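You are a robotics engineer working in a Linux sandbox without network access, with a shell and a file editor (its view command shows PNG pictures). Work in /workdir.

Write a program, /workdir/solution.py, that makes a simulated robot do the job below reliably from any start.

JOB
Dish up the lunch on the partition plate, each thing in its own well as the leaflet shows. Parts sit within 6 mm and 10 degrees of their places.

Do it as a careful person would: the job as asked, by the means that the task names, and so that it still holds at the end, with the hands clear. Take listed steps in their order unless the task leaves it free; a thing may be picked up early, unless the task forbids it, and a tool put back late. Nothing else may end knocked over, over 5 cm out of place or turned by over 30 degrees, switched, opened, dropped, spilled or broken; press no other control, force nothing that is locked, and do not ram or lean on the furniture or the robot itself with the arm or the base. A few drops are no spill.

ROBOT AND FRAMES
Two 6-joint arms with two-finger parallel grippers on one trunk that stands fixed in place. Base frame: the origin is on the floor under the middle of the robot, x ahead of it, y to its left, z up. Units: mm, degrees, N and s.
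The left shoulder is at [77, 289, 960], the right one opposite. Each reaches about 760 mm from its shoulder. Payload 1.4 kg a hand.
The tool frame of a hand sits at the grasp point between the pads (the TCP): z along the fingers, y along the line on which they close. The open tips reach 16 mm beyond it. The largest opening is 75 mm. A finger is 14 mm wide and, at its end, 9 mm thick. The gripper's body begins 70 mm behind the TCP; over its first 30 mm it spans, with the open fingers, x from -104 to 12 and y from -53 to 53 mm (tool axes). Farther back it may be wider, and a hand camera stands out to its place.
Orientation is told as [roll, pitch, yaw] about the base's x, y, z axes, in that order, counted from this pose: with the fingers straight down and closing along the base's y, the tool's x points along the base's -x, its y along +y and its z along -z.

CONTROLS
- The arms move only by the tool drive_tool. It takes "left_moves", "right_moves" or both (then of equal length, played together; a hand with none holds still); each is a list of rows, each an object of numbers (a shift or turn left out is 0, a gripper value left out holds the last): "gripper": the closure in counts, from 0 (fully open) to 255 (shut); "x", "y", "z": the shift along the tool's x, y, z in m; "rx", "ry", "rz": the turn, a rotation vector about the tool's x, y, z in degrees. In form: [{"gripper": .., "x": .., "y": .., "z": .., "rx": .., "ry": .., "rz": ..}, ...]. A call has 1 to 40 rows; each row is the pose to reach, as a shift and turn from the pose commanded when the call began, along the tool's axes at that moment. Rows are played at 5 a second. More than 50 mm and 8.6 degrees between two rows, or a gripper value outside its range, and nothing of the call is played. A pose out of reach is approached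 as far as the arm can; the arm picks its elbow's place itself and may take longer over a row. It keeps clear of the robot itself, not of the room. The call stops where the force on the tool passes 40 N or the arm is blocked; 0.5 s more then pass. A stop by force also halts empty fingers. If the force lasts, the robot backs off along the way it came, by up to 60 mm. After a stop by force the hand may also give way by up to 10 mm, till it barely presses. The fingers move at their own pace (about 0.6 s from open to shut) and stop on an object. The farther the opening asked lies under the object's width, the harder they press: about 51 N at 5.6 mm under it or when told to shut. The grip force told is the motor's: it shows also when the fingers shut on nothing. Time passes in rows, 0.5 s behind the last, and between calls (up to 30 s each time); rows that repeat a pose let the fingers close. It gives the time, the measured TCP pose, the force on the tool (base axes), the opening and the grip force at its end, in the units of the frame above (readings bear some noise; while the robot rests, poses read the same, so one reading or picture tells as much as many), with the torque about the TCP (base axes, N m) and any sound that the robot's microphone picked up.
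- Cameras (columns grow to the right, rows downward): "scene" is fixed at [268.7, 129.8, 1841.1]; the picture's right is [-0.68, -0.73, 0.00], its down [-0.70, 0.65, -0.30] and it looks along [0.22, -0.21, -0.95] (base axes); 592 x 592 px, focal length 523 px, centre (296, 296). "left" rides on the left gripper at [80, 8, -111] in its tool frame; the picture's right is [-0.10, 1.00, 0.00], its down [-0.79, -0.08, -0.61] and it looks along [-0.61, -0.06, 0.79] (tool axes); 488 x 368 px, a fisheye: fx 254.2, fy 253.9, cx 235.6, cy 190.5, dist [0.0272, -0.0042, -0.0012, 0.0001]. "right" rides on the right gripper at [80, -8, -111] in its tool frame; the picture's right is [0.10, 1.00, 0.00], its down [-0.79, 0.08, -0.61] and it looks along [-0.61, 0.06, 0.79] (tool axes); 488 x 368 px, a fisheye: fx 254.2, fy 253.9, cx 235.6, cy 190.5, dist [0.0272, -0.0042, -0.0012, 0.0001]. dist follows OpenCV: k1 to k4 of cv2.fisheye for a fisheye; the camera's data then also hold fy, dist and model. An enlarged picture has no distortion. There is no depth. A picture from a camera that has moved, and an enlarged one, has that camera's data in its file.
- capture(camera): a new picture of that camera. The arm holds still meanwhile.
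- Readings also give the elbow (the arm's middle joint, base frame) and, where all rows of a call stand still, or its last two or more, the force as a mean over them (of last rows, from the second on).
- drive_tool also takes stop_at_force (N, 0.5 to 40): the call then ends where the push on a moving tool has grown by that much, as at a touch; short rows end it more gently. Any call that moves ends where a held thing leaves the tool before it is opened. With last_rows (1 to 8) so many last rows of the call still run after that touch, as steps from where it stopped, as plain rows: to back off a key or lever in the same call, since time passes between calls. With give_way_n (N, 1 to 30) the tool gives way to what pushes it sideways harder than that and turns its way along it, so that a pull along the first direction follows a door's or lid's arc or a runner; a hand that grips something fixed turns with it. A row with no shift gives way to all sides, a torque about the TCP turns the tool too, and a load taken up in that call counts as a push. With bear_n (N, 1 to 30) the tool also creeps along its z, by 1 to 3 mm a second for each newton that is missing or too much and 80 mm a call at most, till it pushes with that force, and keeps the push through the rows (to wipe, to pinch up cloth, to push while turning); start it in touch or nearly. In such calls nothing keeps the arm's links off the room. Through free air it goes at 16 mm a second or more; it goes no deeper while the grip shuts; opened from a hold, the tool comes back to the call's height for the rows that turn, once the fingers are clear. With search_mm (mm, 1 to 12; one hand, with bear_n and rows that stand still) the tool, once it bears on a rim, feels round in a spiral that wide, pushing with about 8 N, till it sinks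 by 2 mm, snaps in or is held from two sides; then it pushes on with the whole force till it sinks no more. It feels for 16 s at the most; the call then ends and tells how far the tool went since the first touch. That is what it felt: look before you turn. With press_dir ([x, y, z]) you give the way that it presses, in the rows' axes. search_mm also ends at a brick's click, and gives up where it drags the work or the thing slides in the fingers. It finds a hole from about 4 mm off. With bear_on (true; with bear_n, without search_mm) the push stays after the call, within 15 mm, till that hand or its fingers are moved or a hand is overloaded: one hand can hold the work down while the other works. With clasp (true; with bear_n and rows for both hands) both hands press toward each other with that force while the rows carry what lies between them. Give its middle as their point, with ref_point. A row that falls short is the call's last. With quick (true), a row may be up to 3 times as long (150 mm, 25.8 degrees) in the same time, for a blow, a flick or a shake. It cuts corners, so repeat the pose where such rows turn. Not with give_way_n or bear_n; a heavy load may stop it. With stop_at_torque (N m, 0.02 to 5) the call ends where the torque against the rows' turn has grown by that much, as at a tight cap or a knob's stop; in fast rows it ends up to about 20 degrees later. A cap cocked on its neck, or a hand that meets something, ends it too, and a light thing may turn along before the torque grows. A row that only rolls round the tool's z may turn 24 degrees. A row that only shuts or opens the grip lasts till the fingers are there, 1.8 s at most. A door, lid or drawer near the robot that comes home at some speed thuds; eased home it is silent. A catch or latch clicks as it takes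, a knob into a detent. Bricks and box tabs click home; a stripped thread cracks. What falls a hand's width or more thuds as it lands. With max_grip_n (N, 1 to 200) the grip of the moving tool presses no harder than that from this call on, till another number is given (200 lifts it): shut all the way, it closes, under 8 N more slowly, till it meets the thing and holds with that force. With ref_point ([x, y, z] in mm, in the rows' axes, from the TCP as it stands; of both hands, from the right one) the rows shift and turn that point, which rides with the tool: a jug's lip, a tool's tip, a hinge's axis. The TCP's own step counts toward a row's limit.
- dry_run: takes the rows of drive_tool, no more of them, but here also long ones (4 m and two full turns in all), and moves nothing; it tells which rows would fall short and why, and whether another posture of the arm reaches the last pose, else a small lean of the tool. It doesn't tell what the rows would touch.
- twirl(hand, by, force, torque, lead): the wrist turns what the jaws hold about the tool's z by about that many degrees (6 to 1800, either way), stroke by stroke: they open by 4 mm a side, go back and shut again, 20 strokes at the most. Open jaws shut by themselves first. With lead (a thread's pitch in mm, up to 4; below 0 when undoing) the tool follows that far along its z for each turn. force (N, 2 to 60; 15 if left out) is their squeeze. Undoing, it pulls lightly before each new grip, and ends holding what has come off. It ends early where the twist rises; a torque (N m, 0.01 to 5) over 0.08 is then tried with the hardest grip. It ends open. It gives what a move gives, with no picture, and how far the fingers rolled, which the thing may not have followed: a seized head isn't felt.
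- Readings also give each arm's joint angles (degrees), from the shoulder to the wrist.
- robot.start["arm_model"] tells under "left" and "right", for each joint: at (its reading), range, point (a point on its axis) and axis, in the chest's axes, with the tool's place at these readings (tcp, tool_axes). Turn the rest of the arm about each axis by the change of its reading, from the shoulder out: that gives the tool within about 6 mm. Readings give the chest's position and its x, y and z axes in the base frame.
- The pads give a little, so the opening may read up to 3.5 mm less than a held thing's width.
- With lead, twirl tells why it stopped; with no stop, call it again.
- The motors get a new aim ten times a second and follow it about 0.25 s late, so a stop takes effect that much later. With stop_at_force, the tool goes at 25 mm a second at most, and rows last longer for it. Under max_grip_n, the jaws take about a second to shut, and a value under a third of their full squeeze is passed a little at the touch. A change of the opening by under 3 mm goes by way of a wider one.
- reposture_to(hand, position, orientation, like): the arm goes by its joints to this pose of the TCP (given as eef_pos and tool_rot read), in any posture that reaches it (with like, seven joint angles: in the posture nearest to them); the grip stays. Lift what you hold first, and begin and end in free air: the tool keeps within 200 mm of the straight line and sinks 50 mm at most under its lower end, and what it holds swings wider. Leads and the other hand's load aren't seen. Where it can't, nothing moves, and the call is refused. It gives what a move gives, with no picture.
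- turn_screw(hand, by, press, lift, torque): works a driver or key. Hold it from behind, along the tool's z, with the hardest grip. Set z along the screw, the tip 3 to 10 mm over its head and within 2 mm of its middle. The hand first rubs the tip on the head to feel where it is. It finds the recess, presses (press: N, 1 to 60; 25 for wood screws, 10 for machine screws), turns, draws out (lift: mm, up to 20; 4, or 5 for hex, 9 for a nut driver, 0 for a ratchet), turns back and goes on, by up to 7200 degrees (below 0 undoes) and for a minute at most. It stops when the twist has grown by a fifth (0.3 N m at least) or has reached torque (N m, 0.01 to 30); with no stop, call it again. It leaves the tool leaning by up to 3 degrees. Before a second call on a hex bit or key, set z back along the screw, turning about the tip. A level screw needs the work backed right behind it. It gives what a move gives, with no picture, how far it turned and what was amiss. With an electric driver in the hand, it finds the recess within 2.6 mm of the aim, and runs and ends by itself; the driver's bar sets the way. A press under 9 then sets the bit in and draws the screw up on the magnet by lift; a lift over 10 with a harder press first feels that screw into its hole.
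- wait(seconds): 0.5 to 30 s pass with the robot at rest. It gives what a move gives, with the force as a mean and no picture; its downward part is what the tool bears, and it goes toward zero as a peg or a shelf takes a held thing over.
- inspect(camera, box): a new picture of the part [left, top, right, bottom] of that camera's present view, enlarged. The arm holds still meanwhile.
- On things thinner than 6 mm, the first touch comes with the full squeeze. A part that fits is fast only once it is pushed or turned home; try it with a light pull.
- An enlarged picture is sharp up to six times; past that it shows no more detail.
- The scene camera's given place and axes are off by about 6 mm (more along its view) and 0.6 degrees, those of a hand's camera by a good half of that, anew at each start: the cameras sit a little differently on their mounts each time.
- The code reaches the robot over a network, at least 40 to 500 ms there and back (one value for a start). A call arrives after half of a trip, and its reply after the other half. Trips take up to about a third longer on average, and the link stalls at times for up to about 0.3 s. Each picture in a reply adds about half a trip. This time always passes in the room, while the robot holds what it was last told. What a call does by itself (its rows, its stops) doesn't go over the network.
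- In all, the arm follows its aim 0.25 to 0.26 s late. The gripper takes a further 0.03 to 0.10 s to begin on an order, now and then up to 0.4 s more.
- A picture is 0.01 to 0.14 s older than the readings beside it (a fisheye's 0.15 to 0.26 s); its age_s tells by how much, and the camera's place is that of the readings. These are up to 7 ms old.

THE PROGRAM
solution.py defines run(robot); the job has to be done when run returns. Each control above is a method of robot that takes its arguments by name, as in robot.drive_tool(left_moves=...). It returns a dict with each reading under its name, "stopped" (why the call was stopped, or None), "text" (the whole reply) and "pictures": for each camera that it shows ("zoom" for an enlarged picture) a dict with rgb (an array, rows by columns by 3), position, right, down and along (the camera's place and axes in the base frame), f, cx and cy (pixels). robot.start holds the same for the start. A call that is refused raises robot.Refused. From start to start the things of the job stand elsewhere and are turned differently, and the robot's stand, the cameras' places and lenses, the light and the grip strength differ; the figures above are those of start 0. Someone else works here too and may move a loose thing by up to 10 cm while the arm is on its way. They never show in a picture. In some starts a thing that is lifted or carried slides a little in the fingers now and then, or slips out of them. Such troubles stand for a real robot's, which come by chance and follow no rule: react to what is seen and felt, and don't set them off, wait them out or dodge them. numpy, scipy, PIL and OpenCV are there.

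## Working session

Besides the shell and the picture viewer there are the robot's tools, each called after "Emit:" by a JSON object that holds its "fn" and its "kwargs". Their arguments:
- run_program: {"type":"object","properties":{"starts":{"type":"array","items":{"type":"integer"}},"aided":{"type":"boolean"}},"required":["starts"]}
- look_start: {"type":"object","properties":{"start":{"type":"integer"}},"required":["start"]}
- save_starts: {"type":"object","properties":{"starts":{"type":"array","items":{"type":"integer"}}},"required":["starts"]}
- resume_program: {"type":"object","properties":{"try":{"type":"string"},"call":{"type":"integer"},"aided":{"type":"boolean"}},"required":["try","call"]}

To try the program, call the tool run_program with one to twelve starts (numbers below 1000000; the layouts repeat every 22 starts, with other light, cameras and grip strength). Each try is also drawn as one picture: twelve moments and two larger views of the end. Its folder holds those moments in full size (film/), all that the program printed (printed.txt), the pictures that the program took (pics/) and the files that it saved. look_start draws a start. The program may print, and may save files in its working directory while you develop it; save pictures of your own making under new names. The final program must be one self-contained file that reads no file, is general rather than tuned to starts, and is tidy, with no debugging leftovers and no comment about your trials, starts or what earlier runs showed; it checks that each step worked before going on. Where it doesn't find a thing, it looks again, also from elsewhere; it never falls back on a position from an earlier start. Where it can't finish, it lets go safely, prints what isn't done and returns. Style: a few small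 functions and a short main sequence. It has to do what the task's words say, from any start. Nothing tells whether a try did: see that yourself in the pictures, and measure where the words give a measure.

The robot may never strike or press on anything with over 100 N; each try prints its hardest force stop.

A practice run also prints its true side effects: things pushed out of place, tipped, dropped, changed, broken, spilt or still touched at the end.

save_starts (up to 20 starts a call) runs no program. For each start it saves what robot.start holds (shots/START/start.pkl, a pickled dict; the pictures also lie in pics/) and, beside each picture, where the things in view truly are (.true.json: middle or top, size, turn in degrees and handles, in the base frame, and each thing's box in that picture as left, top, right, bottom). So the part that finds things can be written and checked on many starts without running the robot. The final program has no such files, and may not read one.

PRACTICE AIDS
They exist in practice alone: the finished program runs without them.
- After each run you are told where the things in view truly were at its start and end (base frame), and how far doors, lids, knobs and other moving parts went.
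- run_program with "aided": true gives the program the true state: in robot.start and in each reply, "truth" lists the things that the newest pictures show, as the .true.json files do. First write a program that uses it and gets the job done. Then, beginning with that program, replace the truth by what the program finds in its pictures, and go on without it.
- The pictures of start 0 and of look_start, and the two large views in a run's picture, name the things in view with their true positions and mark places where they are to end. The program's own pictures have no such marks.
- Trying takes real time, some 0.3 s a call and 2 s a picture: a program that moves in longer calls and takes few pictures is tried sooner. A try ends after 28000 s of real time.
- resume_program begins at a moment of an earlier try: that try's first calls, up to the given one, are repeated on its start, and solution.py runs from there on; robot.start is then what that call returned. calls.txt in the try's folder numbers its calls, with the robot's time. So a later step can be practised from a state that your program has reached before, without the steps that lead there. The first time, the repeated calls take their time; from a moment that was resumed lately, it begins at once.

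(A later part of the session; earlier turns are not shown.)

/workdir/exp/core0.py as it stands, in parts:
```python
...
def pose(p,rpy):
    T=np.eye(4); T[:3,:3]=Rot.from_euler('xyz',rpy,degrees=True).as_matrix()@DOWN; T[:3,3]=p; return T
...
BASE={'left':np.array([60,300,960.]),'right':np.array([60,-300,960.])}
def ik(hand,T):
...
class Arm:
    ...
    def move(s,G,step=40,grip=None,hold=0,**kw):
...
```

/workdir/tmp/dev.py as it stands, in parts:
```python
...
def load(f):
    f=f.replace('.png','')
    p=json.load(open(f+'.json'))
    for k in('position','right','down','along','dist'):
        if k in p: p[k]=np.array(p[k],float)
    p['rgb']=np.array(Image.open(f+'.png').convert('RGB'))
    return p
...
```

```bash
cd /workdir; python3 - <<'E'
import pickle,sys,numpy as np
sys.path.insert(0,'exp')
from core0 import *
np.set_printoptions(suppress=True,linewidth=200,precision=1)
D=pickle.load(open('runs/008_start0/log.pkl','rb'))
for i,e in enumerate(D['log']):
    r=e['r'];h=e['hand']
    if i in (5,6,7,8,9,10,11,30,31,32,33,34,35,36,37,38,39,40,41,49,50,51,52,53):
        q,d=ik(h,e['G'])
        print(i,e['tag'],np.array(r[h+'_eef_pos'])-e['G'][:3,3],q,round(d),r[h+'_joint angles'])
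E
sed -n '66,80p' runs/008_start0/calls.txt
```

```text
5 survey [ 0.7 -2.   1.3] [-30.9  15.3 105.5  59.1   0.   30.9] 359 [31.2, 15.8, 0.0, 104.7, 59.6, 90.2, 31.1]
6 cal [1.4 0.8 0.8] [-34.3  61.3  37.9  80.9   0.   -0. ] 505 [34.0, 60.8, 0.0, 38.6, 80.2, 89.7, 0.2]
7 cal [-0.6 -0.2  0.7] [-29.5  63.5  38.   78.4   0.   75.1] 505 [29.5, 64.0, 0.0, 36.9, 79.3, 90.1, 74.8]
8 cal [ 19.6 -12.3  -2.3] [-39.2  63.5  38.   78.4   0.  -75.1] 505 [30.3, 73.3, 0.0, 18.8, 81.7, 90.2, 55.2]
9 cal [-62.5  43.   17.4] [-34.3  66.8  38.5  44.7  -0.   -0. ] 504 [30.8, 73.4, 0.0, 18.6, 81.6, 91.0, 52.6]
10 cal [-15.4  11.4   9. ] [-27.8  61.1  49.3  82.2  -8.2  32.6] 492 [27.7, 60.6, 0.0, 49.9, 86.8, 82.4, 32.6]
11 cal [-3.1  0.4  0.2] [-33.1  63.2  40.2  62.4 -14.3 -44.4] 503 [33.2, 62.7, 0.0, 41.2, 62.3, 75.5, -44.2]
30 survey [-0.6  1.4 -1.6] [ 30.9  15.3 105.5  59.1   0.  -30.9] 359 [31.2, 15.5, 0.0, 105.7, 58.8, 90.1, 31.4]
31 cal [36.  20.4  0.1] [29.2 61.5 37.5 81.1  0.  -0. ] 505 [29.2, 60.4, 0.0, 38.6, 70.7, 89.9, 0.2]
32 cal [76.9 38.8 32.2] [34.1 63.7 37.6 78.6  0.  75.1] 505 [30.1, 64.8, 0.0, 30.2, 56.9, 88.7, -21.8]
33 cal [ 19.8   9.  -70.7] [ 24.3  63.7  37.6  78.6   0.  -75.1] 505 [31.1, 81.9, 0.0, 16.9, 74.2, 92.0, -17.6]
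34 cal [ -4.8  -2.5 -13.5] [29.2 57.6 56.3 36.1 -0.  -0. ] 481 [29.2, 84.5, 0.0, 3.5, 71.6, 89.6, -1.6]
35 cal [ 62.4  42.9 -44.3] [35.7 61.2 49.  82.3 -8.2 32.6] 492 [35.9, 88.9, 0.0, 0.7, 90.1, 100.7, -27.0]
36 cal [-42.  -17.5 -40.1] [ 30.4  63.4  39.9  62.5 -14.3 -44.4] 503 [34.4, 83.6, 0.0, 10.1, 86.0, 98.6, -19.0]
37 cal [ 4.5  1.1 -0.4] [29.2 54.6 48.2 77.2  0.   0. ] 493 [29.2, 54.1, 0.0, 49.0, 75.5, 90.3, -0.3]
38 hover [ 0.3 -0.9  2. ] [ 2.1 50.5 56.8 47.7 -0.  -0. ] 480 [2.0, 50.1, 0.0, 57.1, 47.5, 90.2, 0.2]
39 hover [ 0.9 -1.2 11.7] [ 2.1 57.9 52.3 44.8 -0.  -0. ] 487 [2.2, 56.5, 0.0, 52.5, 45.1, 91.1, 0.4]
40 hover [-5.3  0.9 -8.1] [-13.8  57.4  44.1  53.5  -0.   -0. ] 498 [-13.9, 58.7, 0.0, 43.0, 55.4, 89.9, 0.2]
41 hover [ 1.5 -0.4  4. ] [-13.8  66.   36.8  52.2  -0.   -0. ] 506 [-13.8, 65.0, 0.0, 38.1, 51.1, 90.3, 0.1]
49 hover [20.  -7.3 -0.1] [-17.1  63.1  41.9  69.9  -0.    0. ] 501 [-17.2, 62.9, 0.0, 42.1, 64.8, 90.0, -0.3]
50 hover [47.4  0.6  4.2] [ 3.  59.6 38.8 76.6  0.   0. ] 504 [3.0, 58.5, 0.0, 40.1, 64.7, 90.7, 0.2]
51 hover [-23.6  -2.    2.9] [ 3.  61.  46.3 67.7 -0.  -0. ] 496 [2.9, 58.1, 0.0, 51.7, 69.0, 90.2, -0.2]
52 hover [ 0.1 -0.2  2.3] [-4.6 47.5 60.1 72.4  0.   0. ] 475 [-4.7, 47.0, 0.0, 60.4, 72.2, 89.9, -0.1]
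53 hover [-19.2   1.8   0.3] [-4.6 49.3 67.2 63.5  0.   0. ] 461 [-4.6, 48.4, 0.0, 69.5, 65.7, 90.0, -0.1]
66 76.1 s drive_tool
67 78.2 s drive_tool
68 79.4 s wait
69 80.9 s drive_tool
70 81.1 s capture
71 83.0 s drive_tool
72 83.2 s capture
73 85.2 s drive_tool
74 85.4 s capture
75 87.8 s drive_tool
76 88.0 s capture
77 90.0 s drive_tool
78 90.2 s capture
79 92.1 s drive_tool
80 92.3 s capture
```

```bash
cd /workdir; python3 - <<'E'
import pickle,sys,numpy as np,glob
sys.path.insert(0,'exp')
from core0 import *
np.set_printoptions(suppress=True,linewidth=200,precision=1)
D=pickle.load(open('runs/008_start0/log.pkl','rb'))
for i in (31,32,49,50):
    e=D['log'][i]; r=e['r']; print(i,r['right_contact_force'],r.get('right_mean force'),r['right_torque'], e['pic']['position']-(pose(r['right_eef_pos'],r['right_tool_rot'])@[80,-8,-111,1])[:3])
for f in sorted(glob.glob('runs/008_start*/log.pkl'))[1:]:
  D=pickle.load(open(f,'rb'))
  print(f,[l for l in D['log'][-1]['r']['text'].split('\n') if 'stops' in l])
  for i,e in enumerate(D['log']):
    r=e['r'];h=e['hand']; q,d=ik(h,e['G'])
    if np.linalg.norm(np.array(r[h+'_eef_pos'])-e['G'][:3,3])>10: print(i,h,e['tag'],np.array(r[h+'_eef_pos'])-e['G'][:3,3],q,round(d),r[h+'_joint angles'],'reach' in r['text'])
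E
```

```text
31 [-4.2, -1.9, -1.5] [-1.37, -0.99, -1.24] [0.16, -0.29, -0.03] [ 1.4  0.9 -2. ]
32 [1.6, -0.8, 4.6] None [-0.19, -0.13, 0.13] [-7.7 -4.9 -4.4]
49 [-3.5, 1.3, -1.8] [-2.6, 0.61, -0.37] [0.0, -0.14, 0.02] [ 0.9 -0.4 -1.6]
50 [-2.9, 0.4, -2.1] [-3.26, -0.21, -1.76] [0.05, -0.39, -0.02] [-0.6 -0.2 -0.6]
runs/008_start11/log.pkl []
runs/008_start2/log.pkl []
runs/008_start6/log.pkl []
runs/008_start7/log.pkl []
runs/008_start9/log.pkl []
```

View /workdir/tmp/a.png

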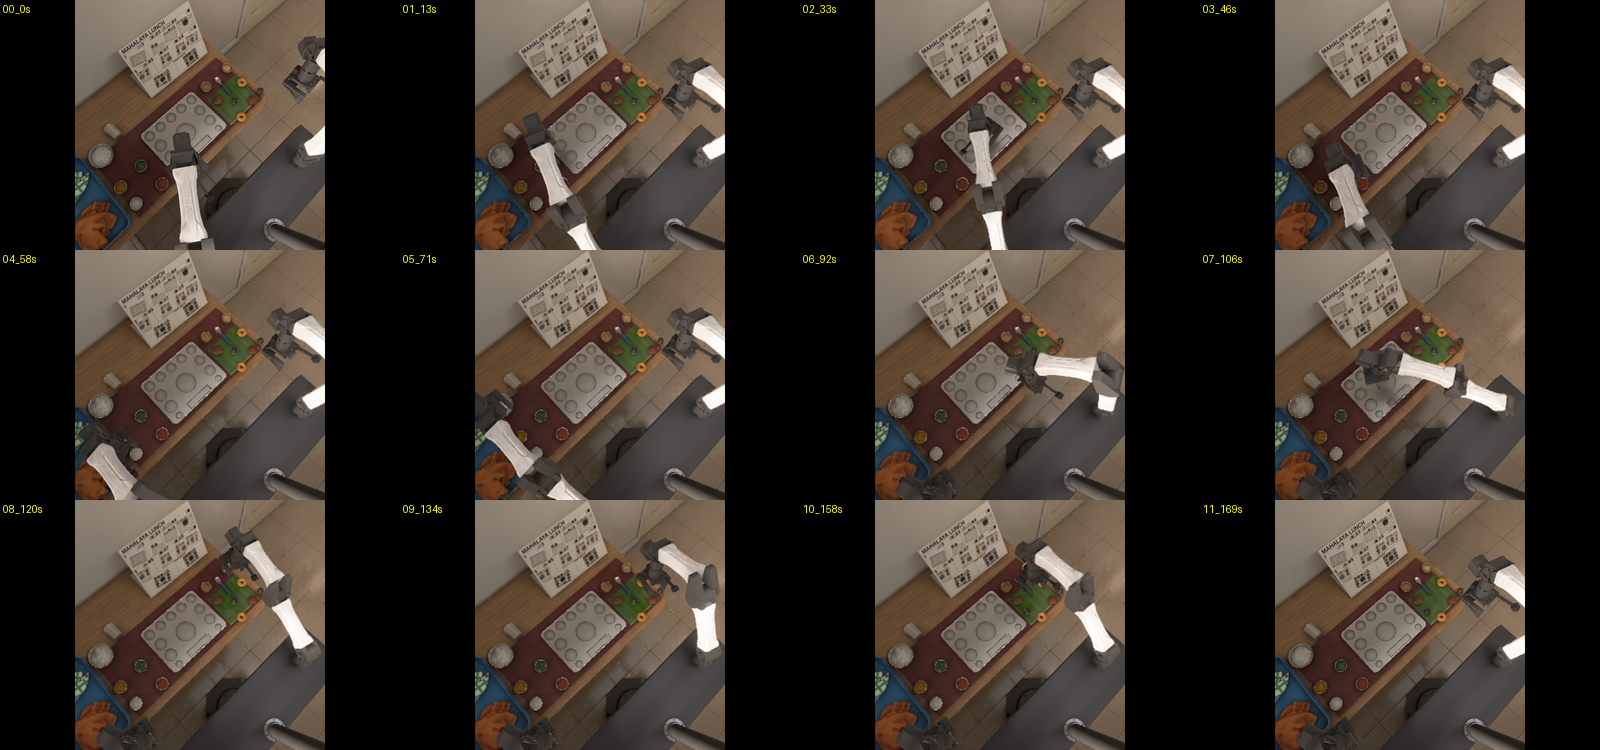

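```bash
cd /workdir; cat > exp/e4.py <<'E'
def run(robot):
    np.set_printoptions(suppress=True,linewidth=200,precision=1)
    for h,s in (('right',-1),('left',1)):
        a=Arm(robot,h); a.r=robot.wait(seconds=.5)
        a.move(pose([300,s*230,900],[0,0,0]))
        def show(tag,r,G): print(h[0],tag,r['clock'],np.array(r[h+'_eef_pos'])-G[:3,3],r[h+'_joint angles'],r[h+'_contact_force'],r[h+'_torque'],r['stopped'])
        for step in (40,15):
            for G in (pose([461,s*76,867],[0,0,-s*29]),pose([300,s*130,900],[0,0,0]),pose([535,s*275,874],[0,-5,0]),pose([300,s*130,900],[0,0,0])):
                print(ik(h,G))
                show('move',a.move(G,step=step),G)
                for i in range(3):
                    a.r=robot.wait(seconds=.5); show('  wait',a.r,G)
        a.move(pose([250,s*380,960],[0,0,0]))
        break
    print('\n'*3000)
E
cat exp/core0.py exp/e4.py > solution.py
```

```text
(no output)
```

Emit:
{"fn": "run_program", "kwargs": {"starts": [0]}}

```text
start 0: the program ran to its end; ended at 61 s after 35 calls; force stops 0; side effects: none; picture: runs/009_start0/film.png
truly, at the start (base frame, mm): partition plate middle [543.0, -30.0, 757.0], turned -90.0 degrees; dal cup middle [540.0, 367.0, 769.0], turned 5.0 degrees; rasam cup middle [419.0, 220.0, 769.0], turned 176.0 degrees; greens cup middle [551.0, 239.0, 769.0], turned -99.0 degrees; curd cup middle [434.0, 361.0, 769.0], turned -113.0 degrees; small tumbler middle [784.0, 233.0, 766.0], turned -43.0 degrees; rice bowl middle [719.0, 346.0, 771.0], turned -173.0 degrees; spice powder cup middle [639.0, -279.0, 763.0], turned -90.0 degrees; cashew cup middle [641.0, -443.0, 763.0], turned 130.0 degrees; vadai middle [392.0, -297.0, 759.0], turned 2.0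 degrees; jaggery cake middle [417.0, -409.0, 758.0], turned -114.0 degrees; sesame ball middle [425.0, -483.0, 756.0], turned -62.0 degrees; vadai middle [528.0, -444.0, 759.0], turned 88.0 degrees; jaggery cake middle [544.0, -275.0, 758.0], turned -90.0 degrees; sesame ball middle [481.0, -334.0, 766.0], turned -97.0 degrees; blue-handled spoon middle [586.0, -354.0, 757.0], turned 173.0 degrees
truly, at the end (base frame, mm): partition plate middle [543.0, -30.0, 757.0], turned -90.0 degrees; dal cup middle [540.0, 367.0, 769.0], turned 5.0 degrees; rasam cup middle [419.0, 220.0, 769.0], turned 176.0 degrees; greens cup middle [551.0, 239.0, 769.0], turned -99.0 degrees; curd cup middle [434.0, 361.0, 769.0], turned -113.0 degrees; small tumbler middle [784.0, 233.0, 766.0], turned -43.0 degrees; rice bowl middle [719.0, 346.0, 771.0], turned -173.0 degrees; spice powder cup middle [639.0, -279.0, 763.0], turned -90.0 degrees; cashew cup middle [641.0, -443.0, 763.0], turned 130.0 degrees; vadai middle [392.0, -297.0, 759.0], turned 2.0 degrees; jaggery cake middle [417.0, -409.0, 758.0], turned -114.0 degrees; sesame ball middle [425.0, -483.0, 756.0], turned -62.0 degrees; vadai middle [528.0, -444.0, 759.0], turned 88.0 degrees; jaggery cake middle [544.0, -275.0, 758.0], turned -90.0 degrees; sesame ball middle [481.0, -334.0, 766.0], turned -97.0 degrees; blue-handled spoon middle [586.0, -354.0, 757.0], turned 173.0 degrees
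```

```bash
cd /workdir; grep . runs/009_start0/printed.txt | tr -s ' '
```

```text
(array([29.2, 61.5, 37.5, 81. , 0. , -0.2]), np.float64(505.26978241164153))
r move 5.4 [33.4 17. -2.2] [29.0, 61.6, 0.0, 36.8, 72.8, 90.2, 0.4] [-2.9, -1.1, -1.5] [0.18, -0.29, 0.02] None
r wait 6.7 [59. 30.7 -2.3] [29.0, 61.7, 0.0, 36.8, 65.8, 90.2, 0.4] [-4.3, -3.2, -2.3] [0.3, -0.53, -0.06] None
r wait 7.8 [60.2 31.5 -2.5] [29.0, 61.7, 0.0, 36.8, 65.5, 90.2, 0.4] [-3.9, -1.3, -2.1] [0.3, -0.56, 0.02] None
r wait 9.0 [61.3 32. -1.2] [29.0, 61.8, 0.0, 36.6, 65.5, 90.2, 0.4] [-4.9, -1.6, -1.6] [0.29, -0.53, -0.01] None
(array([ 30.9, 15.3, 105.5, 59.1, 0. , -30.9]), np.float64(359.4779438550446))
r move 11.7 [-0.1 -2. 48.8] [30.7, 17.2, 0.0, 92.6, 74.7, 90.2, 30.4] [1.6, 1.5, 0.0] [-0.03, -0.02, -0.01] stopped in row 7 (right hand): the arm was blocked; the commanded pose is now the measured one
r wait 12.8 [-3. -3.6 49.5] [30.7, 17.2, 0.0, 92.7, 75.5, 90.1, 30.5] [0.7, 0.9, -0.3] [-0.05, 0.0, -0.02] None
r wait 14.0 [-4. -4.2 48.8] [30.7, 17.2, 0.0, 92.9, 75.5, 90.1, 30.5] [1.9, 0.7, 0.2] [-0.02, 0.02, 0.01] None
r wait 15.2 [-4.1 -4.2 48.8] [30.7, 17.2, 0.0, 93.0, 75.5, 90.1, 30.5] [1.0, 0.8, 0.4] [-0.03, 0.0, -0.01] None
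(array([ 2.8, 59.4, 39.2, 76.4, -0.2, -2.8]), np.float64(503.6826113082159))
r move 17.5 [24.6 5. 0. ] [3.1, 59.3, 0.0, 39.1, 70.7, 89.8, 2.9] [-2.3, 0.0, -0.8] [-0.02, -0.24, 0.02] None
r wait 18.7 [53. 6.1 0.6] [3.1, 59.5, 0.0, 39.1, 64.0, 89.8, 2.9] [-4.6, -0.1, -1.1] [0.01, -0.49, -0.02] None
r wait 19.9 [53.7 6.3 0.4] [3.1, 59.5, 0.0, 39.1, 63.8, 89.8, 2.9] [-4.4, -0.4, -1.1] [0.03, -0.49, -0.01] None
r wait 21.1 [55. 6.3 1.9] [3.1, 59.5, 0.0, 38.8, 63.7, 89.8, 2.9] [-4.2, -0.1, -1.0] [0.04, -0.47, -0.01] None
(array([ 30.9, 15.3, 105.5, 59.1, 0. , -30.9]), np.float64(359.4779438550446))
r move 24.1 [-26.9 5.7 56.6] [31.4, 15.1, 0.0, 94.9, 76.9, 84.3, 30.8] [0.1, -0.7, 0.0] [-0.03, 0.03, -0.02] stopped in row 9 (right hand): the arm was blocked; the commanded pose is now the measured one
r wait 25.3 [-26.7 5.8 56.4] [31.4, 15.1, 0.0, 94.9, 76.9, 84.3, 30.8] [0.7, -0.2, 0.2] [-0.02, 0.02, 0.01] None
r wait 26.5 [-26.9 5.7 56.3] [31.4, 15.2, 0.0, 94.9, 76.9, 84.3, 30.8] [0.3, 0.0, 0.2] [-0.01, 0.03, -0.02] None
r wait 27.8 [-28. 5. 55.3] [31.4, 15.2, 0.0, 95.2, 76.9, 84.3, 30.8] [-0.7, 0.5, 0.2] [-0.02, 0.0, -0.03] None
(array([29.2, 61.5, 37.5, 81. , 0. , -0.2]), np.float64(505.26978241164153))
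r move 31.5 [45.4 28.7 -3.4] [29.4, 61.5, 0.0, 37.3, 68.6, 89.8, 0.6] [-3.4, -2.4, -2.2] [0.26, -0.42, -0.01] None
r wait 32.7 [55.3 34.1 -4.3] [29.4, 61.7, 0.0, 37.3, 65.8, 89.7, 0.6] [-4.2, -2.0, -2.1] [0.36, -0.49, 0.01] None
r wait 33.8 [56.2 34.8 -2.7] [29.4, 61.7, 0.0, 37.0, 65.8, 89.7, 0.6] [-4.3, -1.9, -2.2] [0.32, -0.52, -0.04] None
r wait 35.0 [56.2 34.9 -2.7] [29.4, 61.7, 0.0, 37.0, 65.8, 89.7, 0.6] [-4.3, -2.0, -1.9] [0.28, -0.5, 0.01] None
(array([ 30.9, 15.3, 105.5, 59.1, 0. , -30.9]), np.float64(359.4779438550446))
r move 39.0 [-23. -14.8 54.6] [30.7, 16.5, 0.0, 93.8, 79.8, 89.9, 30.3] [1.9, 0.1, -1.0] [0.12, -0.17, 0.01] None
r wait 40.1 [-23.7 -15.5 53.8] [30.7, 16.5, 0.0, 94.1, 79.8, 89.9, 30.3] [0.6, 0.1, -0.4] [0.08, -0.16, -0.03] None
r wait 41.3 [-23.8 -15.5 53.8] [30.7, 16.5, 0.0, 94.1, 79.8, 89.9, 30.3] [0.6, 0.8, -0.9] [0.07, -0.15, 0.0] None
r wait 42.5 [-23.8 -15.5 53.8] [30.7, 16.5, 0.0, 94.1, 79.8, 89.9, 30.3] [0.5, 0.8, 0.0] [0.1, -0.16, 0.03] None
(array([ 2.8, 59.4, 39.2, 76.4, -0.2, -2.8]), np.float64(503.6826113082159))
r move 47.4 [ 11.2 -13.3 -5.7] [2.0, 55.8, 0.0, 47.0, 67.8, 92.4, 2.2] [-3.9, -0.8, -1.7] [0.0, -0.26, -0.03] None
r wait 48.6 [ 12. -13.3 -7.2] [2.0, 56.1, 0.0, 46.7, 67.8, 92.5, 2.3] [-3.9, 0.2, -1.8] [0.06, -0.35, 0.03] None
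r wait 49.8 [ 12.1 -13.3 -7.2] [2.0, 56.1, 0.0, 46.7, 67.8, 92.5, 2.3] [-4.1, -0.8, -0.8] [-0.03, -0.3, -0.01] None
r wait 51.0 [ 12.1 -13.3 -7.2] [2.0, 56.1, 0.0, 46.7, 67.8, 92.5, 2.3] [-3.3, 0.6, -1.1] [0.0, -0.31, 0.0] None
(array([ 30.9, 15.3, 105.5, 59.1, 0. , -30.9]), np.float64(359.4779438550446))
r move 55.7 [-27.8 -2.3 38.8] [31.0, 15.1, 0.0, 98.9, 73.6, 85.8, 30.7] [1.6, 0.8, -0.6] [-0.02, -0.03, 0.0] None
r wait 56.8 [-27.8 -2.4 38.7] [31.0, 15.1, 0.0, 98.9, 73.6, 85.8, 30.7] [1.2, 0.4, 0.6] [-0.01, 0.0, -0.02] None
r wait 58.0 [-27.8 -2.4 38.7] [31.0, 15.1, 0.0, 98.9, 73.6, 85.8, 30.7] [1.0, 0.5, 0.4] [-0.02, -0.01, 0.0] None
r wait 59.2 [-27.8 -2.4 38.7] [31.0, 15.1, 0.0, 98.9, 73.6, 85.8, 30.7] [1.2, 0.9, 0.7] [0.0, 0.02, 0.0] None
```

```bash
cd /workdir; cat > exp/e5.py <<'E'
class Arm2(Arm):
    def __init__(s,*a):
        super().__init__(*a); s.cmd=s.meas()
    def meas(s): return Arm.T(s)
    def T(s): return s.cmd
    def move(s,G,**kw):
        r=super().move(G,**kw); s.cmd=G
        if r['stopped'] or 'reach' in r['text']:
            print('   !!',[l for l in r['text'].split('\n') if not l.startswith(('left_','right_','chest','clock'))]); s.cmd=s.meas()
        return r
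def run(robot):
    np.set_printoptions(suppress=True,linewidth=200,precision=1)
    for h,s in (('right',-1),('left',1)):
        a=Arm2(robot,h)
        a.move(pose([300,s*230,900],[0,0,0]))
        az=-s*15
        for lean in (0,10,20,35,50):
            for d in (460,480,495,505,512):
                for r in np.arange(300,760,1.):
                    G=pose(BASE[h]+[r*np.cos(np.radians(az)),r*np.sin(np.radians(az)),-85],[0,-lean,az])
                    if ik(h,G)[1]>=d: break
                if ik(h,G)[0][3]>86: continue
                r0=a.move(G,step=20); r=a.r=robot.wait(seconds=2)
                print(h[0],lean,d,ik(h,G)[0][1:4],np.array(r0[h+'_eef_pos'])-G[:3,3],np.array(r[h+'_eef_pos'])-G[:3,3],np.array(r[h+'_joint angles'])[[1,3,4]]-ik(h,G)[0][1:4],r[h+'_contact_force'])
            a.move(pose([400,s*230,875],[0,-lean,az]))
        a.move(pose([250,s*380,960],[0,0,0]))
    print('\n'*3000)
E
cat exp/core0.py exp/e5.py > solution.py
```

```text
(no output)
```

Emit:
{"fn": "run_program", "kwargs": {"starts": [0]}}

```text
start 0: the program ran to its end; ended at 224 s after 110 calls; force stops 4, the hardest at 40 N; side effects: none; picture: runs/010_start0/film.png
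truly, at the start (base frame, mm): partition plate middle [543.0, -30.0, 757.0], turned -90.0 degrees; dal cup middle [540.0, 367.0, 769.0], turned 5.0 degrees; rasam cup middle [419.0, 220.0, 769.0], turned 176.0 degrees; greens cup middle [551.0, 239.0, 769.0], turned -99.0 degrees; curd cup middle [434.0, 361.0, 769.0], turned -113.0 degrees; small tumbler middle [784.0, 233.0, 766.0], turned -43.0 degrees; rice bowl middle [719.0, 346.0, 771.0], turned -173.0 degrees; spice powder cup middle [639.0, -279.0, 763.0], turned -90.0 degrees; cashew cup middle [641.0, -443.0, 763.0], turned 130.0 degrees; vadai middle [392.0, -297.0, 759.0], turned 2.0 degrees; jaggery cake middle [417.0, -409.0, 758.0], turned -114.0 degrees; sesame ball middle [425.0, -483.0, 756.0], turned -62.0 degrees; vadai middle [528.0, -444.0, 759.0], turned 88.0 degrees; jaggery cake middle [544.0, -275.0, 758.0], turned -90.0 degrees; sesame ball middle [481.0, -334.0, 766.0], turned -97.0 degrees; blue-handled spoon middle [586.0, -354.0, 757.0], turned 173.0 degrees
truly, at the end (base frame, mm): partition plate middle [543.0, -30.0, 757.0], turned -90.0 degrees; dal cup middle [540.0, 367.0, 769.0], turned 5.0 degrees; rasam cup middle [419.0, 220.0, 769.0], turned 176.0 degrees; greens cup middle [551.0, 239.0, 769.0], turned -99.0 degrees; curd cup middle [434.0, 361.0, 769.0], turned -113.0 degrees; small tumbler middle [784.0, 233.0, 766.0], turned -43.0 degrees; rice bowl middle [719.0, 346.0, 771.0], turned -173.0 degrees; spice powder cup middle [639.0, -279.0, 763.0], turned -90.0 degrees; cashew cup middle [641.0, -443.0, 763.0], turned 130.0 degrees; vadai middle [392.0, -297.0, 759.0], turned 2.0 degrees; jaggery cake middle [417.0, -409.0, 758.0], turned -114.0 degrees; sesame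 ball middle [425.0, -483.0, 756.0], turned -62.0 degrees; vadai middle [528.0, -444.0, 759.0], turned 88.0 degrees; jaggery cake middle [544.0, -275.0, 758.0], turned -90.0 degrees; sesame ball middle [481.0, -334.0, 766.0], turned -97.0 degrees; blue-handled spoon middle [586.0, -354.0, 757.0], turned 173.0 degrees
```

```bash
cd /workdir; grep . runs/010_start0/printed.txt | tr -s ' '
```

```text
r 0 460 [43.9 67.8 68.3] [-0.8 0.1 -1.2] [0.5 0.7 0. ] [-0.1 0.1 -0.3] [-1.3, -0.6, -0.2]
r 0 480 [50.3 56.5 73.2] [ 3.3 0.8 -2.4] [ 4.5 1.2 -1.4] [-0.2 0.5 -1.5] [-1.3, 0.6, -0.5]
r 0 495 [56. 46.1 78. ] [34. 9.4 -5.1] [35.6 9.5 -3.6] [-0.4 0.6 -9.3] [-2.5, -0.2, -1.4]
r 0 505 [60.6 37.3 82.1] [63.9 16.7 -1.7] [72.9 19.3 -1. ] [ -0.3 0.3 -18. ] [-5.9, -1.3, -3.9]
r 10 460 [43.4 67.8 58.8] [2.9 0.8 1.8] [1.3 0.3 0.5] [ 0.3 -0.7 0.4] [0.8, -0.3, 1.0]
r 10 480 [49.8 56.5 63.7] [-0.1 0.4 -1.7] [1. 0.1 0.2] [-0.1 0.1 -0.3] [-1.0, -0.5, 0.4]
r 10 495 [55.5 46.1 68.4] [1.9 0.2 0.8] [ 1.1 0.4 -0.3] [-0.2 0.4 -0.6] [-1.5, -0.8, -0.5]
r 10 505 [60.1 37.4 72.5] [32.2 8.9 3.1] [34.5 9.6 3.5] [-0.3 0.3 -8.6] [-3.8, -1.3, -2.1]
 !! ["right joints allow a turn about the tool's z of: [120.0, -120.0]", 'stops so far: 1, the hardest at 40 N', 'stopped in row 1 (right hand): the force on the tool passed its limit at 40 N (the readings are from after the stop); the commanded pose is now the measured one']
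r 10 512 [64.7 28.5 76.8] [ 33.9 8.4 -24.4] [ 30. 7.4 -26. ] [ -1.8 9.8 -15.1] [2.4, 0.5, 0.1]
 !! ["right joints allow a turn about the tool's z of: [120.0, -120.0]", 'stops so far: 2, the hardest at 40 N', 'stopped in row 5 (right hand): the arm was blocked; the commanded pose is now the measured one']
r 20 460 [43.9 67.6 48.4] [4.8 0.9 5.2] [4.8 0.9 5.4] [-0.7 0.4 -1.3] [-1.7, -1.0, -0.3]
r 20 480 [50. 56.9 53.1] [3.5 0.6 4.7] [4.1 0.8 5.5] [-0.8 0.4 -1.2] [0.0, -0.7, 0.1]
r 20 495 [55.6 46.5 57.8] [6.9 1.1 8. ] [5.6 0.8 7.3] [-0.9 0.5 -1.4] [-2.2, -1.1, -0.2]
r 20 505 [60.7 36.9 62.3] [6.9 0.8 8.5] [5.4 0.4 7.5] [-1.1 0.9 -1.6] [-2.0, -0.6, -0.3]
 !! ["right joints allow a turn about the tool's z of: [120.0, -120.0]", 'stops so far: 3, the hardest at 40 N', 'stopped in row 1 (right hand): the force on the tool passed its limit at 40 N (the readings are from after the stop); the commanded pose is now the measured one']
r 20 512 [65.4 27.8 66.8] [-13.4 -4. -28.2] [-14.9 -4.7 -25.8] [-3.6 12.5 -6. ] [2.3, 0.8, -0.5]
 !! ["right joints allow a turn about the tool's z of: [120.0, -120.0]", 'stops so far: 4, the hardest at 40 N', 'stopped in row 5 (right hand): the arm was blocked; the commanded pose is now the measured one']
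r 35 460 [46.3 67.7 30.9] [5.4 1. 7.8] [4.4 0.5 7.9] [-0.7 0.3 -1.2] [-0.9, -0.2, -0.7]
r 35 480 [52.4 56.9 35.8] [2.8 1.2 6.5] [4.6 1.4 8.4] [-0.8 0.1 -1.2] [-1.2, -0.4, -0.3]
r 35 495 [58. 46.4 40.6] [ 6.1 0.8 11.7] [5.3 0.9 8.9] [-0.5 -0.3 -0.9] [-1.7, -0.3, -0.2]
r 35 505 [62.6 37.6 44.8] [ 6.8 1.5 11.1] [4.9 1. 7.2] [-0.5 -0.1 -1.1] [-3.3, -0.9, -1.5]
 !! ["right joints allow a turn about the tool's z of: [120.0, -120.0]", 'stops so far: 5, the hardest at 40 N', 'stopped in row 1 (right hand): the force on the tool passed its limit at 40 N (the readings are from after the stop); the commanded pose is now the measured one']
r 35 512 [68. 27. 50.] [-23.8 -6.2 -40. ] [-20.3 -4.9 -30.9] [-3.3 12. -4.2] [2.5, 0.0, 0.3]
 !! ["right joints allow a turn about the tool's z of: [120.0, -120.0]", 'stops so far: 6, the hardest at 40 N', 'stopped in row 7 (right hand): the arm was blocked; the commanded pose is now the measured one']
r 50 460 [50.9 67.3 11.7] [ 2.2 -0.1 5.4] [3. 0.1 7.3] [-0.5 -0. -0.7] [-1.1, -0.3, -0.5]
r 50 480 [56.6 56.7 16.6] [3. 1. 6.8] [3.4 1.2 8.4] [-0.5 0.1 -0.9] [-1.8, -0.9, 0.1]
r 50 495 [61.9 46.7 21.4] [ 4. 1.1 11.1] [ 3.6 0.9 10.6] [-0.9 0.3 -1.1] [-3.0, -1.2, -0.8]
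r 50 505 [66.9 36.9 26.2] [ 5. 1.5 11.6] [ -5.5 -1.4 -11.4] [-0.4 2.6 -0.8] [-33.1, -9.2, -5.2]
 !! ["right joints allow a turn about the tool's z of: [120.0, -120.0]", 'stops so far: 7, the hardest at 40 N', 'stopped in row 1 (right hand): the force on the tool passed its limit at 40 N (the readings are from after the stop); the commanded pose is now the measured one']
r 50 512 [71.8 27.3 30.9] [-15.2 -3.4 -21.8] [-15.7 -4.2 -19.6] [-4.7 12. -4.7] [3.1, 0.9, 0.1]
 !! ["right joints allow a turn about the tool's z of: [120.0, -120.0]", 'stops so far: 8, the hardest at 40 N', 'stopped in row 8 (right hand): the arm was blocked; the commanded pose is now the measured one']
l 0 460 [43.9 67.8 68.3] [-0.1 -0.5 0.2] [ 0.3 -0.6 0.4] [-0.5 0.7 -0.7] [-1.0, -0.2, 0.0]
l 0 480 [50.3 56.5 73.2] [-0.3 0.2 1.1] [ 0.5 -0. 0.3] [-0.6 0.9 -0.8] [-0.4, 1.0, 0.4]
l 0 495 [56. 46.1 78. ] [ 0.1 -0.2 -0.3] [ 0.1 -0.2 -0.1] [-0.7 1.1 -1. ] [-0.2, -1.2, -0.5]
l 0 505 [60.6 37.3 82.1] [0.5 0.1 0.8] [ 0.7 -0. 0.9] [-1. 1.6 -1.2] [-0.6, 0.2, 0.5]
l 10 460 [43.4 67.8 58.8] [ 0.4 -0.4 0.3] [ 0.6 -0.3 0.6] [ 0.1 -0.3 0.1] [-0.4, 0.5, -0.8]
l 10 480 [49.8 56.5 63.7] [ 0.6 -0.5 0.6] [ 0.7 -0.5 0.8] [ 0. -0.2 0. ] [0.4, 0.6, -0.8]
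l 10 495 [55.5 46.1 68.4] [ 0.6 -0.3 0.4] [ 0.8 -0.2 0.6] [ 0. -0.1 -0.1] [-1.0, 0.3, 0.4]
l 10 505 [60.1 37.4 72.5] [ 0.7 -0.4 0.6] [-0.3 -0.1 -1.1] [0.1 0. 0.1] [1.0, -0.4, 0.4]
l 10 512 [64.7 28.5 76.8] [ 0.6 0.1 -1. ] [ 1. -0.1 0.4] [ 0.2 -0.4 0.1] [-2.2, 0.9, -0.2]
l 20 460 [43.9 67.6 48.4] [ 0.3 -0.7 0.3] [ 0.5 -0.8 0.5] [ 0.3 -0.6 0.4] [-1.6, 1.0, 0.4]
l 20 480 [50. 56.9 53.1] [ 1. -0.6 1.4] [ 1.2 -0.6 1.6] [ 0.2 -0.7 0.3] [-1.6, 0.0, -0.9]
l 20 495 [55.6 46.5 57.8] [ 0.7 -0.9 0.7] [ 0.9 -1. 1. ] [ 0.1 -0.2 -0. ] [-2.0, 0.4, 0.0]
l 20 505 [60.7 36.9 62.3] [ 0.8 -0.1 0.2] [ 1.1 -0.1 0.7] [ 0.2 -0.4 0.1] [-1.9, 0.8, 0.4]
l 20 512 [65.4 27.8 66.8] [2.4 0.1 1.1] [1.6 0.2 0.6] [ 0.6 -1.3 0.5] [-1.5, 0.9, -0.1]
l 35 460 [46.3 67.7 30.9] [ 0.1 -0.4 0.5] [-0.5 -0.5 -0.5] [ 0.1 -0. -0. ] [-0.4, -0.1, 0.7]
l 35 480 [52.4 56.9 35.8] [-0.3 -0.2 -0.1] [-0.2 -0.2 0.2] [-0.2 0.2 -0.3] [-1.3, 0.3, -0.2]
l 35 495 [58. 46.4 40.6] [0.4 0.1 0.7] [0.6 0.1 1.2] [-0.1 0. -0.2] [-1.2, -0.5, 1.0]
l 35 505 [62.6 37.6 44.8] [ 0.5 -0. 0.8] [ 0.8 -0.1 1.5] [-0.2 0.2 -0.3] [-1.9, 0.3, -0.2]
l 35 512 [68. 27. 50.] [ 1. -0.9 -0.1] [ 0.7 -0.9 0.8] [-0.1 0.2 -0.5] [-2.1, -0.4, -0.7]
l 50 460 [50.9 67.3 11.7] [-0.6 0.1 2. ] [-0.2 -0.1 1.4] [-0.3 0.5 -0.4] [-1.5, 1.5, -0.1]
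l 50 480 [56.6 56.7 16.6] [-0.7 -0.1 1.7] [-0.6 -0.2 2. ] [-0.6 0.9 -0.6] [-0.7, -0.1, -0.3]
l 50 495 [61.9 46.7 21.4] [-0.3 -0.4 2.4] [-0.2 -0.4 2.6] [-0.5 0.6 -0.5] [-0.7, 0.1, 0.1]
l 50 505 [66.9 36.9 26.2] [-0.2 0.1 1.1] [-0. -0. 1.5] [-0.5 0.9 -0.7] [-1.1, 0.4, -0.8]
l 50 512 [71.8 27.3 30.9] [-0.2 -0.1 -0.7] [ 0.2 -0.1 1.1] [-0.6 1.2 -0.9] [-2.6, -0.1, -0.8]
```

```bash
cd /workdir && ls && cat exp/core0.py && cat exp/e5.py && cat tmp/dev.py tmp/mz.py
```

```text
exp
pics
runs
shots
solution.py
start0
tmp
import numpy as np, pickle
from scipy.spatial.transform import Rotation as Rot
DOWN=np.diag([-1.,1,-1])
def pose(p,rpy):
    T=np.eye(4); T[:3,:3]=Rot.from_euler('xyz',rpy,degrees=True).as_matrix()@DOWN; T[:3,3]=p; return T
def rpy(T): return Rot.from_matrix(T[:3,:3]@DOWN).as_euler('xyz',degrees=True)
BASE={'left':np.array([60,300,960.]),'right':np.array([60,-300,960.])}
def ik(hand,T):
    x,z=T[:3,0],T[:3,2]
    w=T[:3,3]-44*x-166.4*z-BASE[hand]
    az=np.arctan2(w[1],w[0]); rad=np.array([np.cos(az),np.sin(az),0]); side=np.array([-np.sin(az),np.cos(az),0])
    lean=np.arctan2(z@rad,-z[2]); j5=np.arcsin(z@side)
    r=np.hypot(w[0],w[1])-20-73.9*np.sin(lean); h=w[2]+73.9*np.cos(lean)
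    d=np.hypot(r,h)
    if d>516: return None,d
    bend=np.pi-np.arccos((264**2+252.3**2-d*d)/(2*264*252.3))
    sh=np.arctan2(r,h)-np.arctan2(252.3*np.sin(bend),264+252.3*np.cos(bend))
    ax=rad*np.cos(lean)+np.array([0,0,np.sin(lean)])
    j6=np.arctan2(np.cross(ax,-x)@-z,ax@-x)
    return np.degrees([az,sh,bend+np.radians(13.76),np.pi-sh-bend-lean-np.radians(13.76),j5,j6]),d
class Arm:
    def __init__(s,robot,hand):
        s.robot,s.hand,s.r=robot,hand,robot.start
    def T(s): return pose(s.r[s.hand+'_eef_pos'],s.r[s.hand+'_tool_rot'])
    def move(s,G,step=40,grip=None,hold=0,**kw):
        T=s.T(); a,b=rpy(T),rpy(G)
        n=int(max(np.linalg.norm(G[:3,3]-T[:3,3])/step,np.linalg.norm(b-a)/7))+1
        rows=[]
        for t in np.linspace(0,1,n+1)[1:]:
            D=np.linalg.inv(T)@pose(T[:3,3]*(1-t)+G[:3,3]*t,a*(1-t)+b*t)
            rows.append(dict(zip(['x','y','z','rx','ry','rz'],map(float,[*D[:3,3]/1000,*Rot.from_matrix(D[:3,:3]).as_rotvec(degrees=True)]))))
        rows+=[dict(rows[-1])]*hold
        if grip is not None: rows[0]['gripper']=grip
        s.r=s.robot.drive_tool(**{s.hand+'_moves':rows},**kw)
        return s.r
class Arm2(Arm):
    def __init__(s,*a):
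        super().__init__(*a); s.cmd=s.meas()
    def meas(s): return Arm.T(s)
    def T(s): return s.cmd
    def move(s,G,**kw):
        r=super().move(G,**kw); s.cmd=G
        if r['stopped'] or 'reach' in r['text']:
            print('   !!',[l for l in r['text'].split('\n') if not l.startswith(('left_','right_','chest','clock'))]); s.cmd=s.meas()
        return r
def run(robot):
    np.set_printoptions(suppress=True,linewidth=200,precision=1)
    for h,s in (('right',-1),('left',1)):
        a=Arm2(robot,h)
        a.move(pose([300,s*230,900],[0,0,0]))
        az=-s*15
        for lean in (0,10,20,35,50):
            for d in (460,480,495,505,512):
                for r in np.arange(300,760,1.):
                    G=pose(BASE[h]+[r*np.cos(np.radians(az)),r*np.sin(np.radians(az)),-85],[0,-lean,az])
                    if ik(h,G)[1]>=d: break
                if ik(h,G)[0][3]>86: continue
                r0=a.move(G,step=20); r=a.r=robot.wait(seconds=2)
                print(h[0],lean,d,ik(h,G)[0][1:4],np.array(r0[h+'_eef_pos'])-G[:3,3],np.array(r[h+'_eef_pos'])-G[:3,3],np.array(r[h+'_joint angles'])[[1,3,4]]-ik(h,G)[0][1:4],r[h+'_contact_force'])
            a.move(pose([400,s*230,875],[0,-lean,az]))
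        a.move(pose([250,s*380,960],[0,0,0]))
    print('\n'*3000)
import json,pickle,glob,numpy as np,cv2
from PIL import Image
def load(f):
    f=f.replace('.png','')
    p=json.load(open(f+'.json'))
    for k in('position','right','down','along','dist'):
        if k in p: p[k]=np.array(p[k],float)
    p['rgb']=np.array(Image.open(f+'.png').convert('RGB'))
    return p
def proj(p,X):
    d=np.asarray(X,float)-p['position']
    c=np.stack([d@p['right'],d@p['down'],d@p['along']],-1)
    if p.get('model')=='fisheye':
        r=np.hypot(c[...,0],c[...,1])+1e-9; t=np.arctan2(r,c[...,2]); k=p['dist']
        td=t*(1+k[0]*t**2+k[1]*t**4+k[2]*t**6+k[3]*t**8)
        return np.stack([p['f']*td*c[...,0]/r+p['cx'],p['fy']*td*c[...,1]/r+p['cy']],-1)
    return np.stack([c[...,0]/c[...,2]*p['f']+p['cx'],c[...,1]/c[...,2]*p['f']+p['cy']],-1)
def ortho(p,x0,x1,y0,y1,z,s):
    xs=np.arange(x1,x0,-s); ys=np.arange(y1,y0,-s)
    X=np.stack(np.broadcast_arrays(xs[:,None],ys[None,:],z),-1).astype(float)
    u=proj(p,X).astype(np.float32)
    return cv2.remap(p['rgb'],u[...,0],u[...,1],cv2.INTER_LINEAR)
def save(f,a): Image.fromarray(np.clip(a,0,255).astype(np.uint8)).save(f)
import sys,glob,numpy as np
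from PIL import Image, ImageDraw
# usage: mz.py out cols size files...
out,cols,size=sys.argv[1],int(sys.argv[2]),int(sys.argv[3]); fs=sys.argv[4:]
ims=[Image.open(f).convert('RGB') for f in fs]
h=int(size*ims[0].size[1]/ims[0].size[0])
M=Image.new('RGB',(cols*size,((len(ims)+cols-1)//cols)*h))
for i,(im,f) in enumerate(zip(ims,fs)):
    im=im.copy(); s=min(size/im.size[0],h/im.size[1]); im=im.resize((int(im.size[0]*s),int(im.size[1]*s)),Image.LANCZOS)
    ImageDraw.Draw(im).text((3,3),f.split('/')[-1][:-4],fill=(255,255,0))
    M.paste(im,((i%cols)*size,(i//cols)*h))
M.save(out)
```

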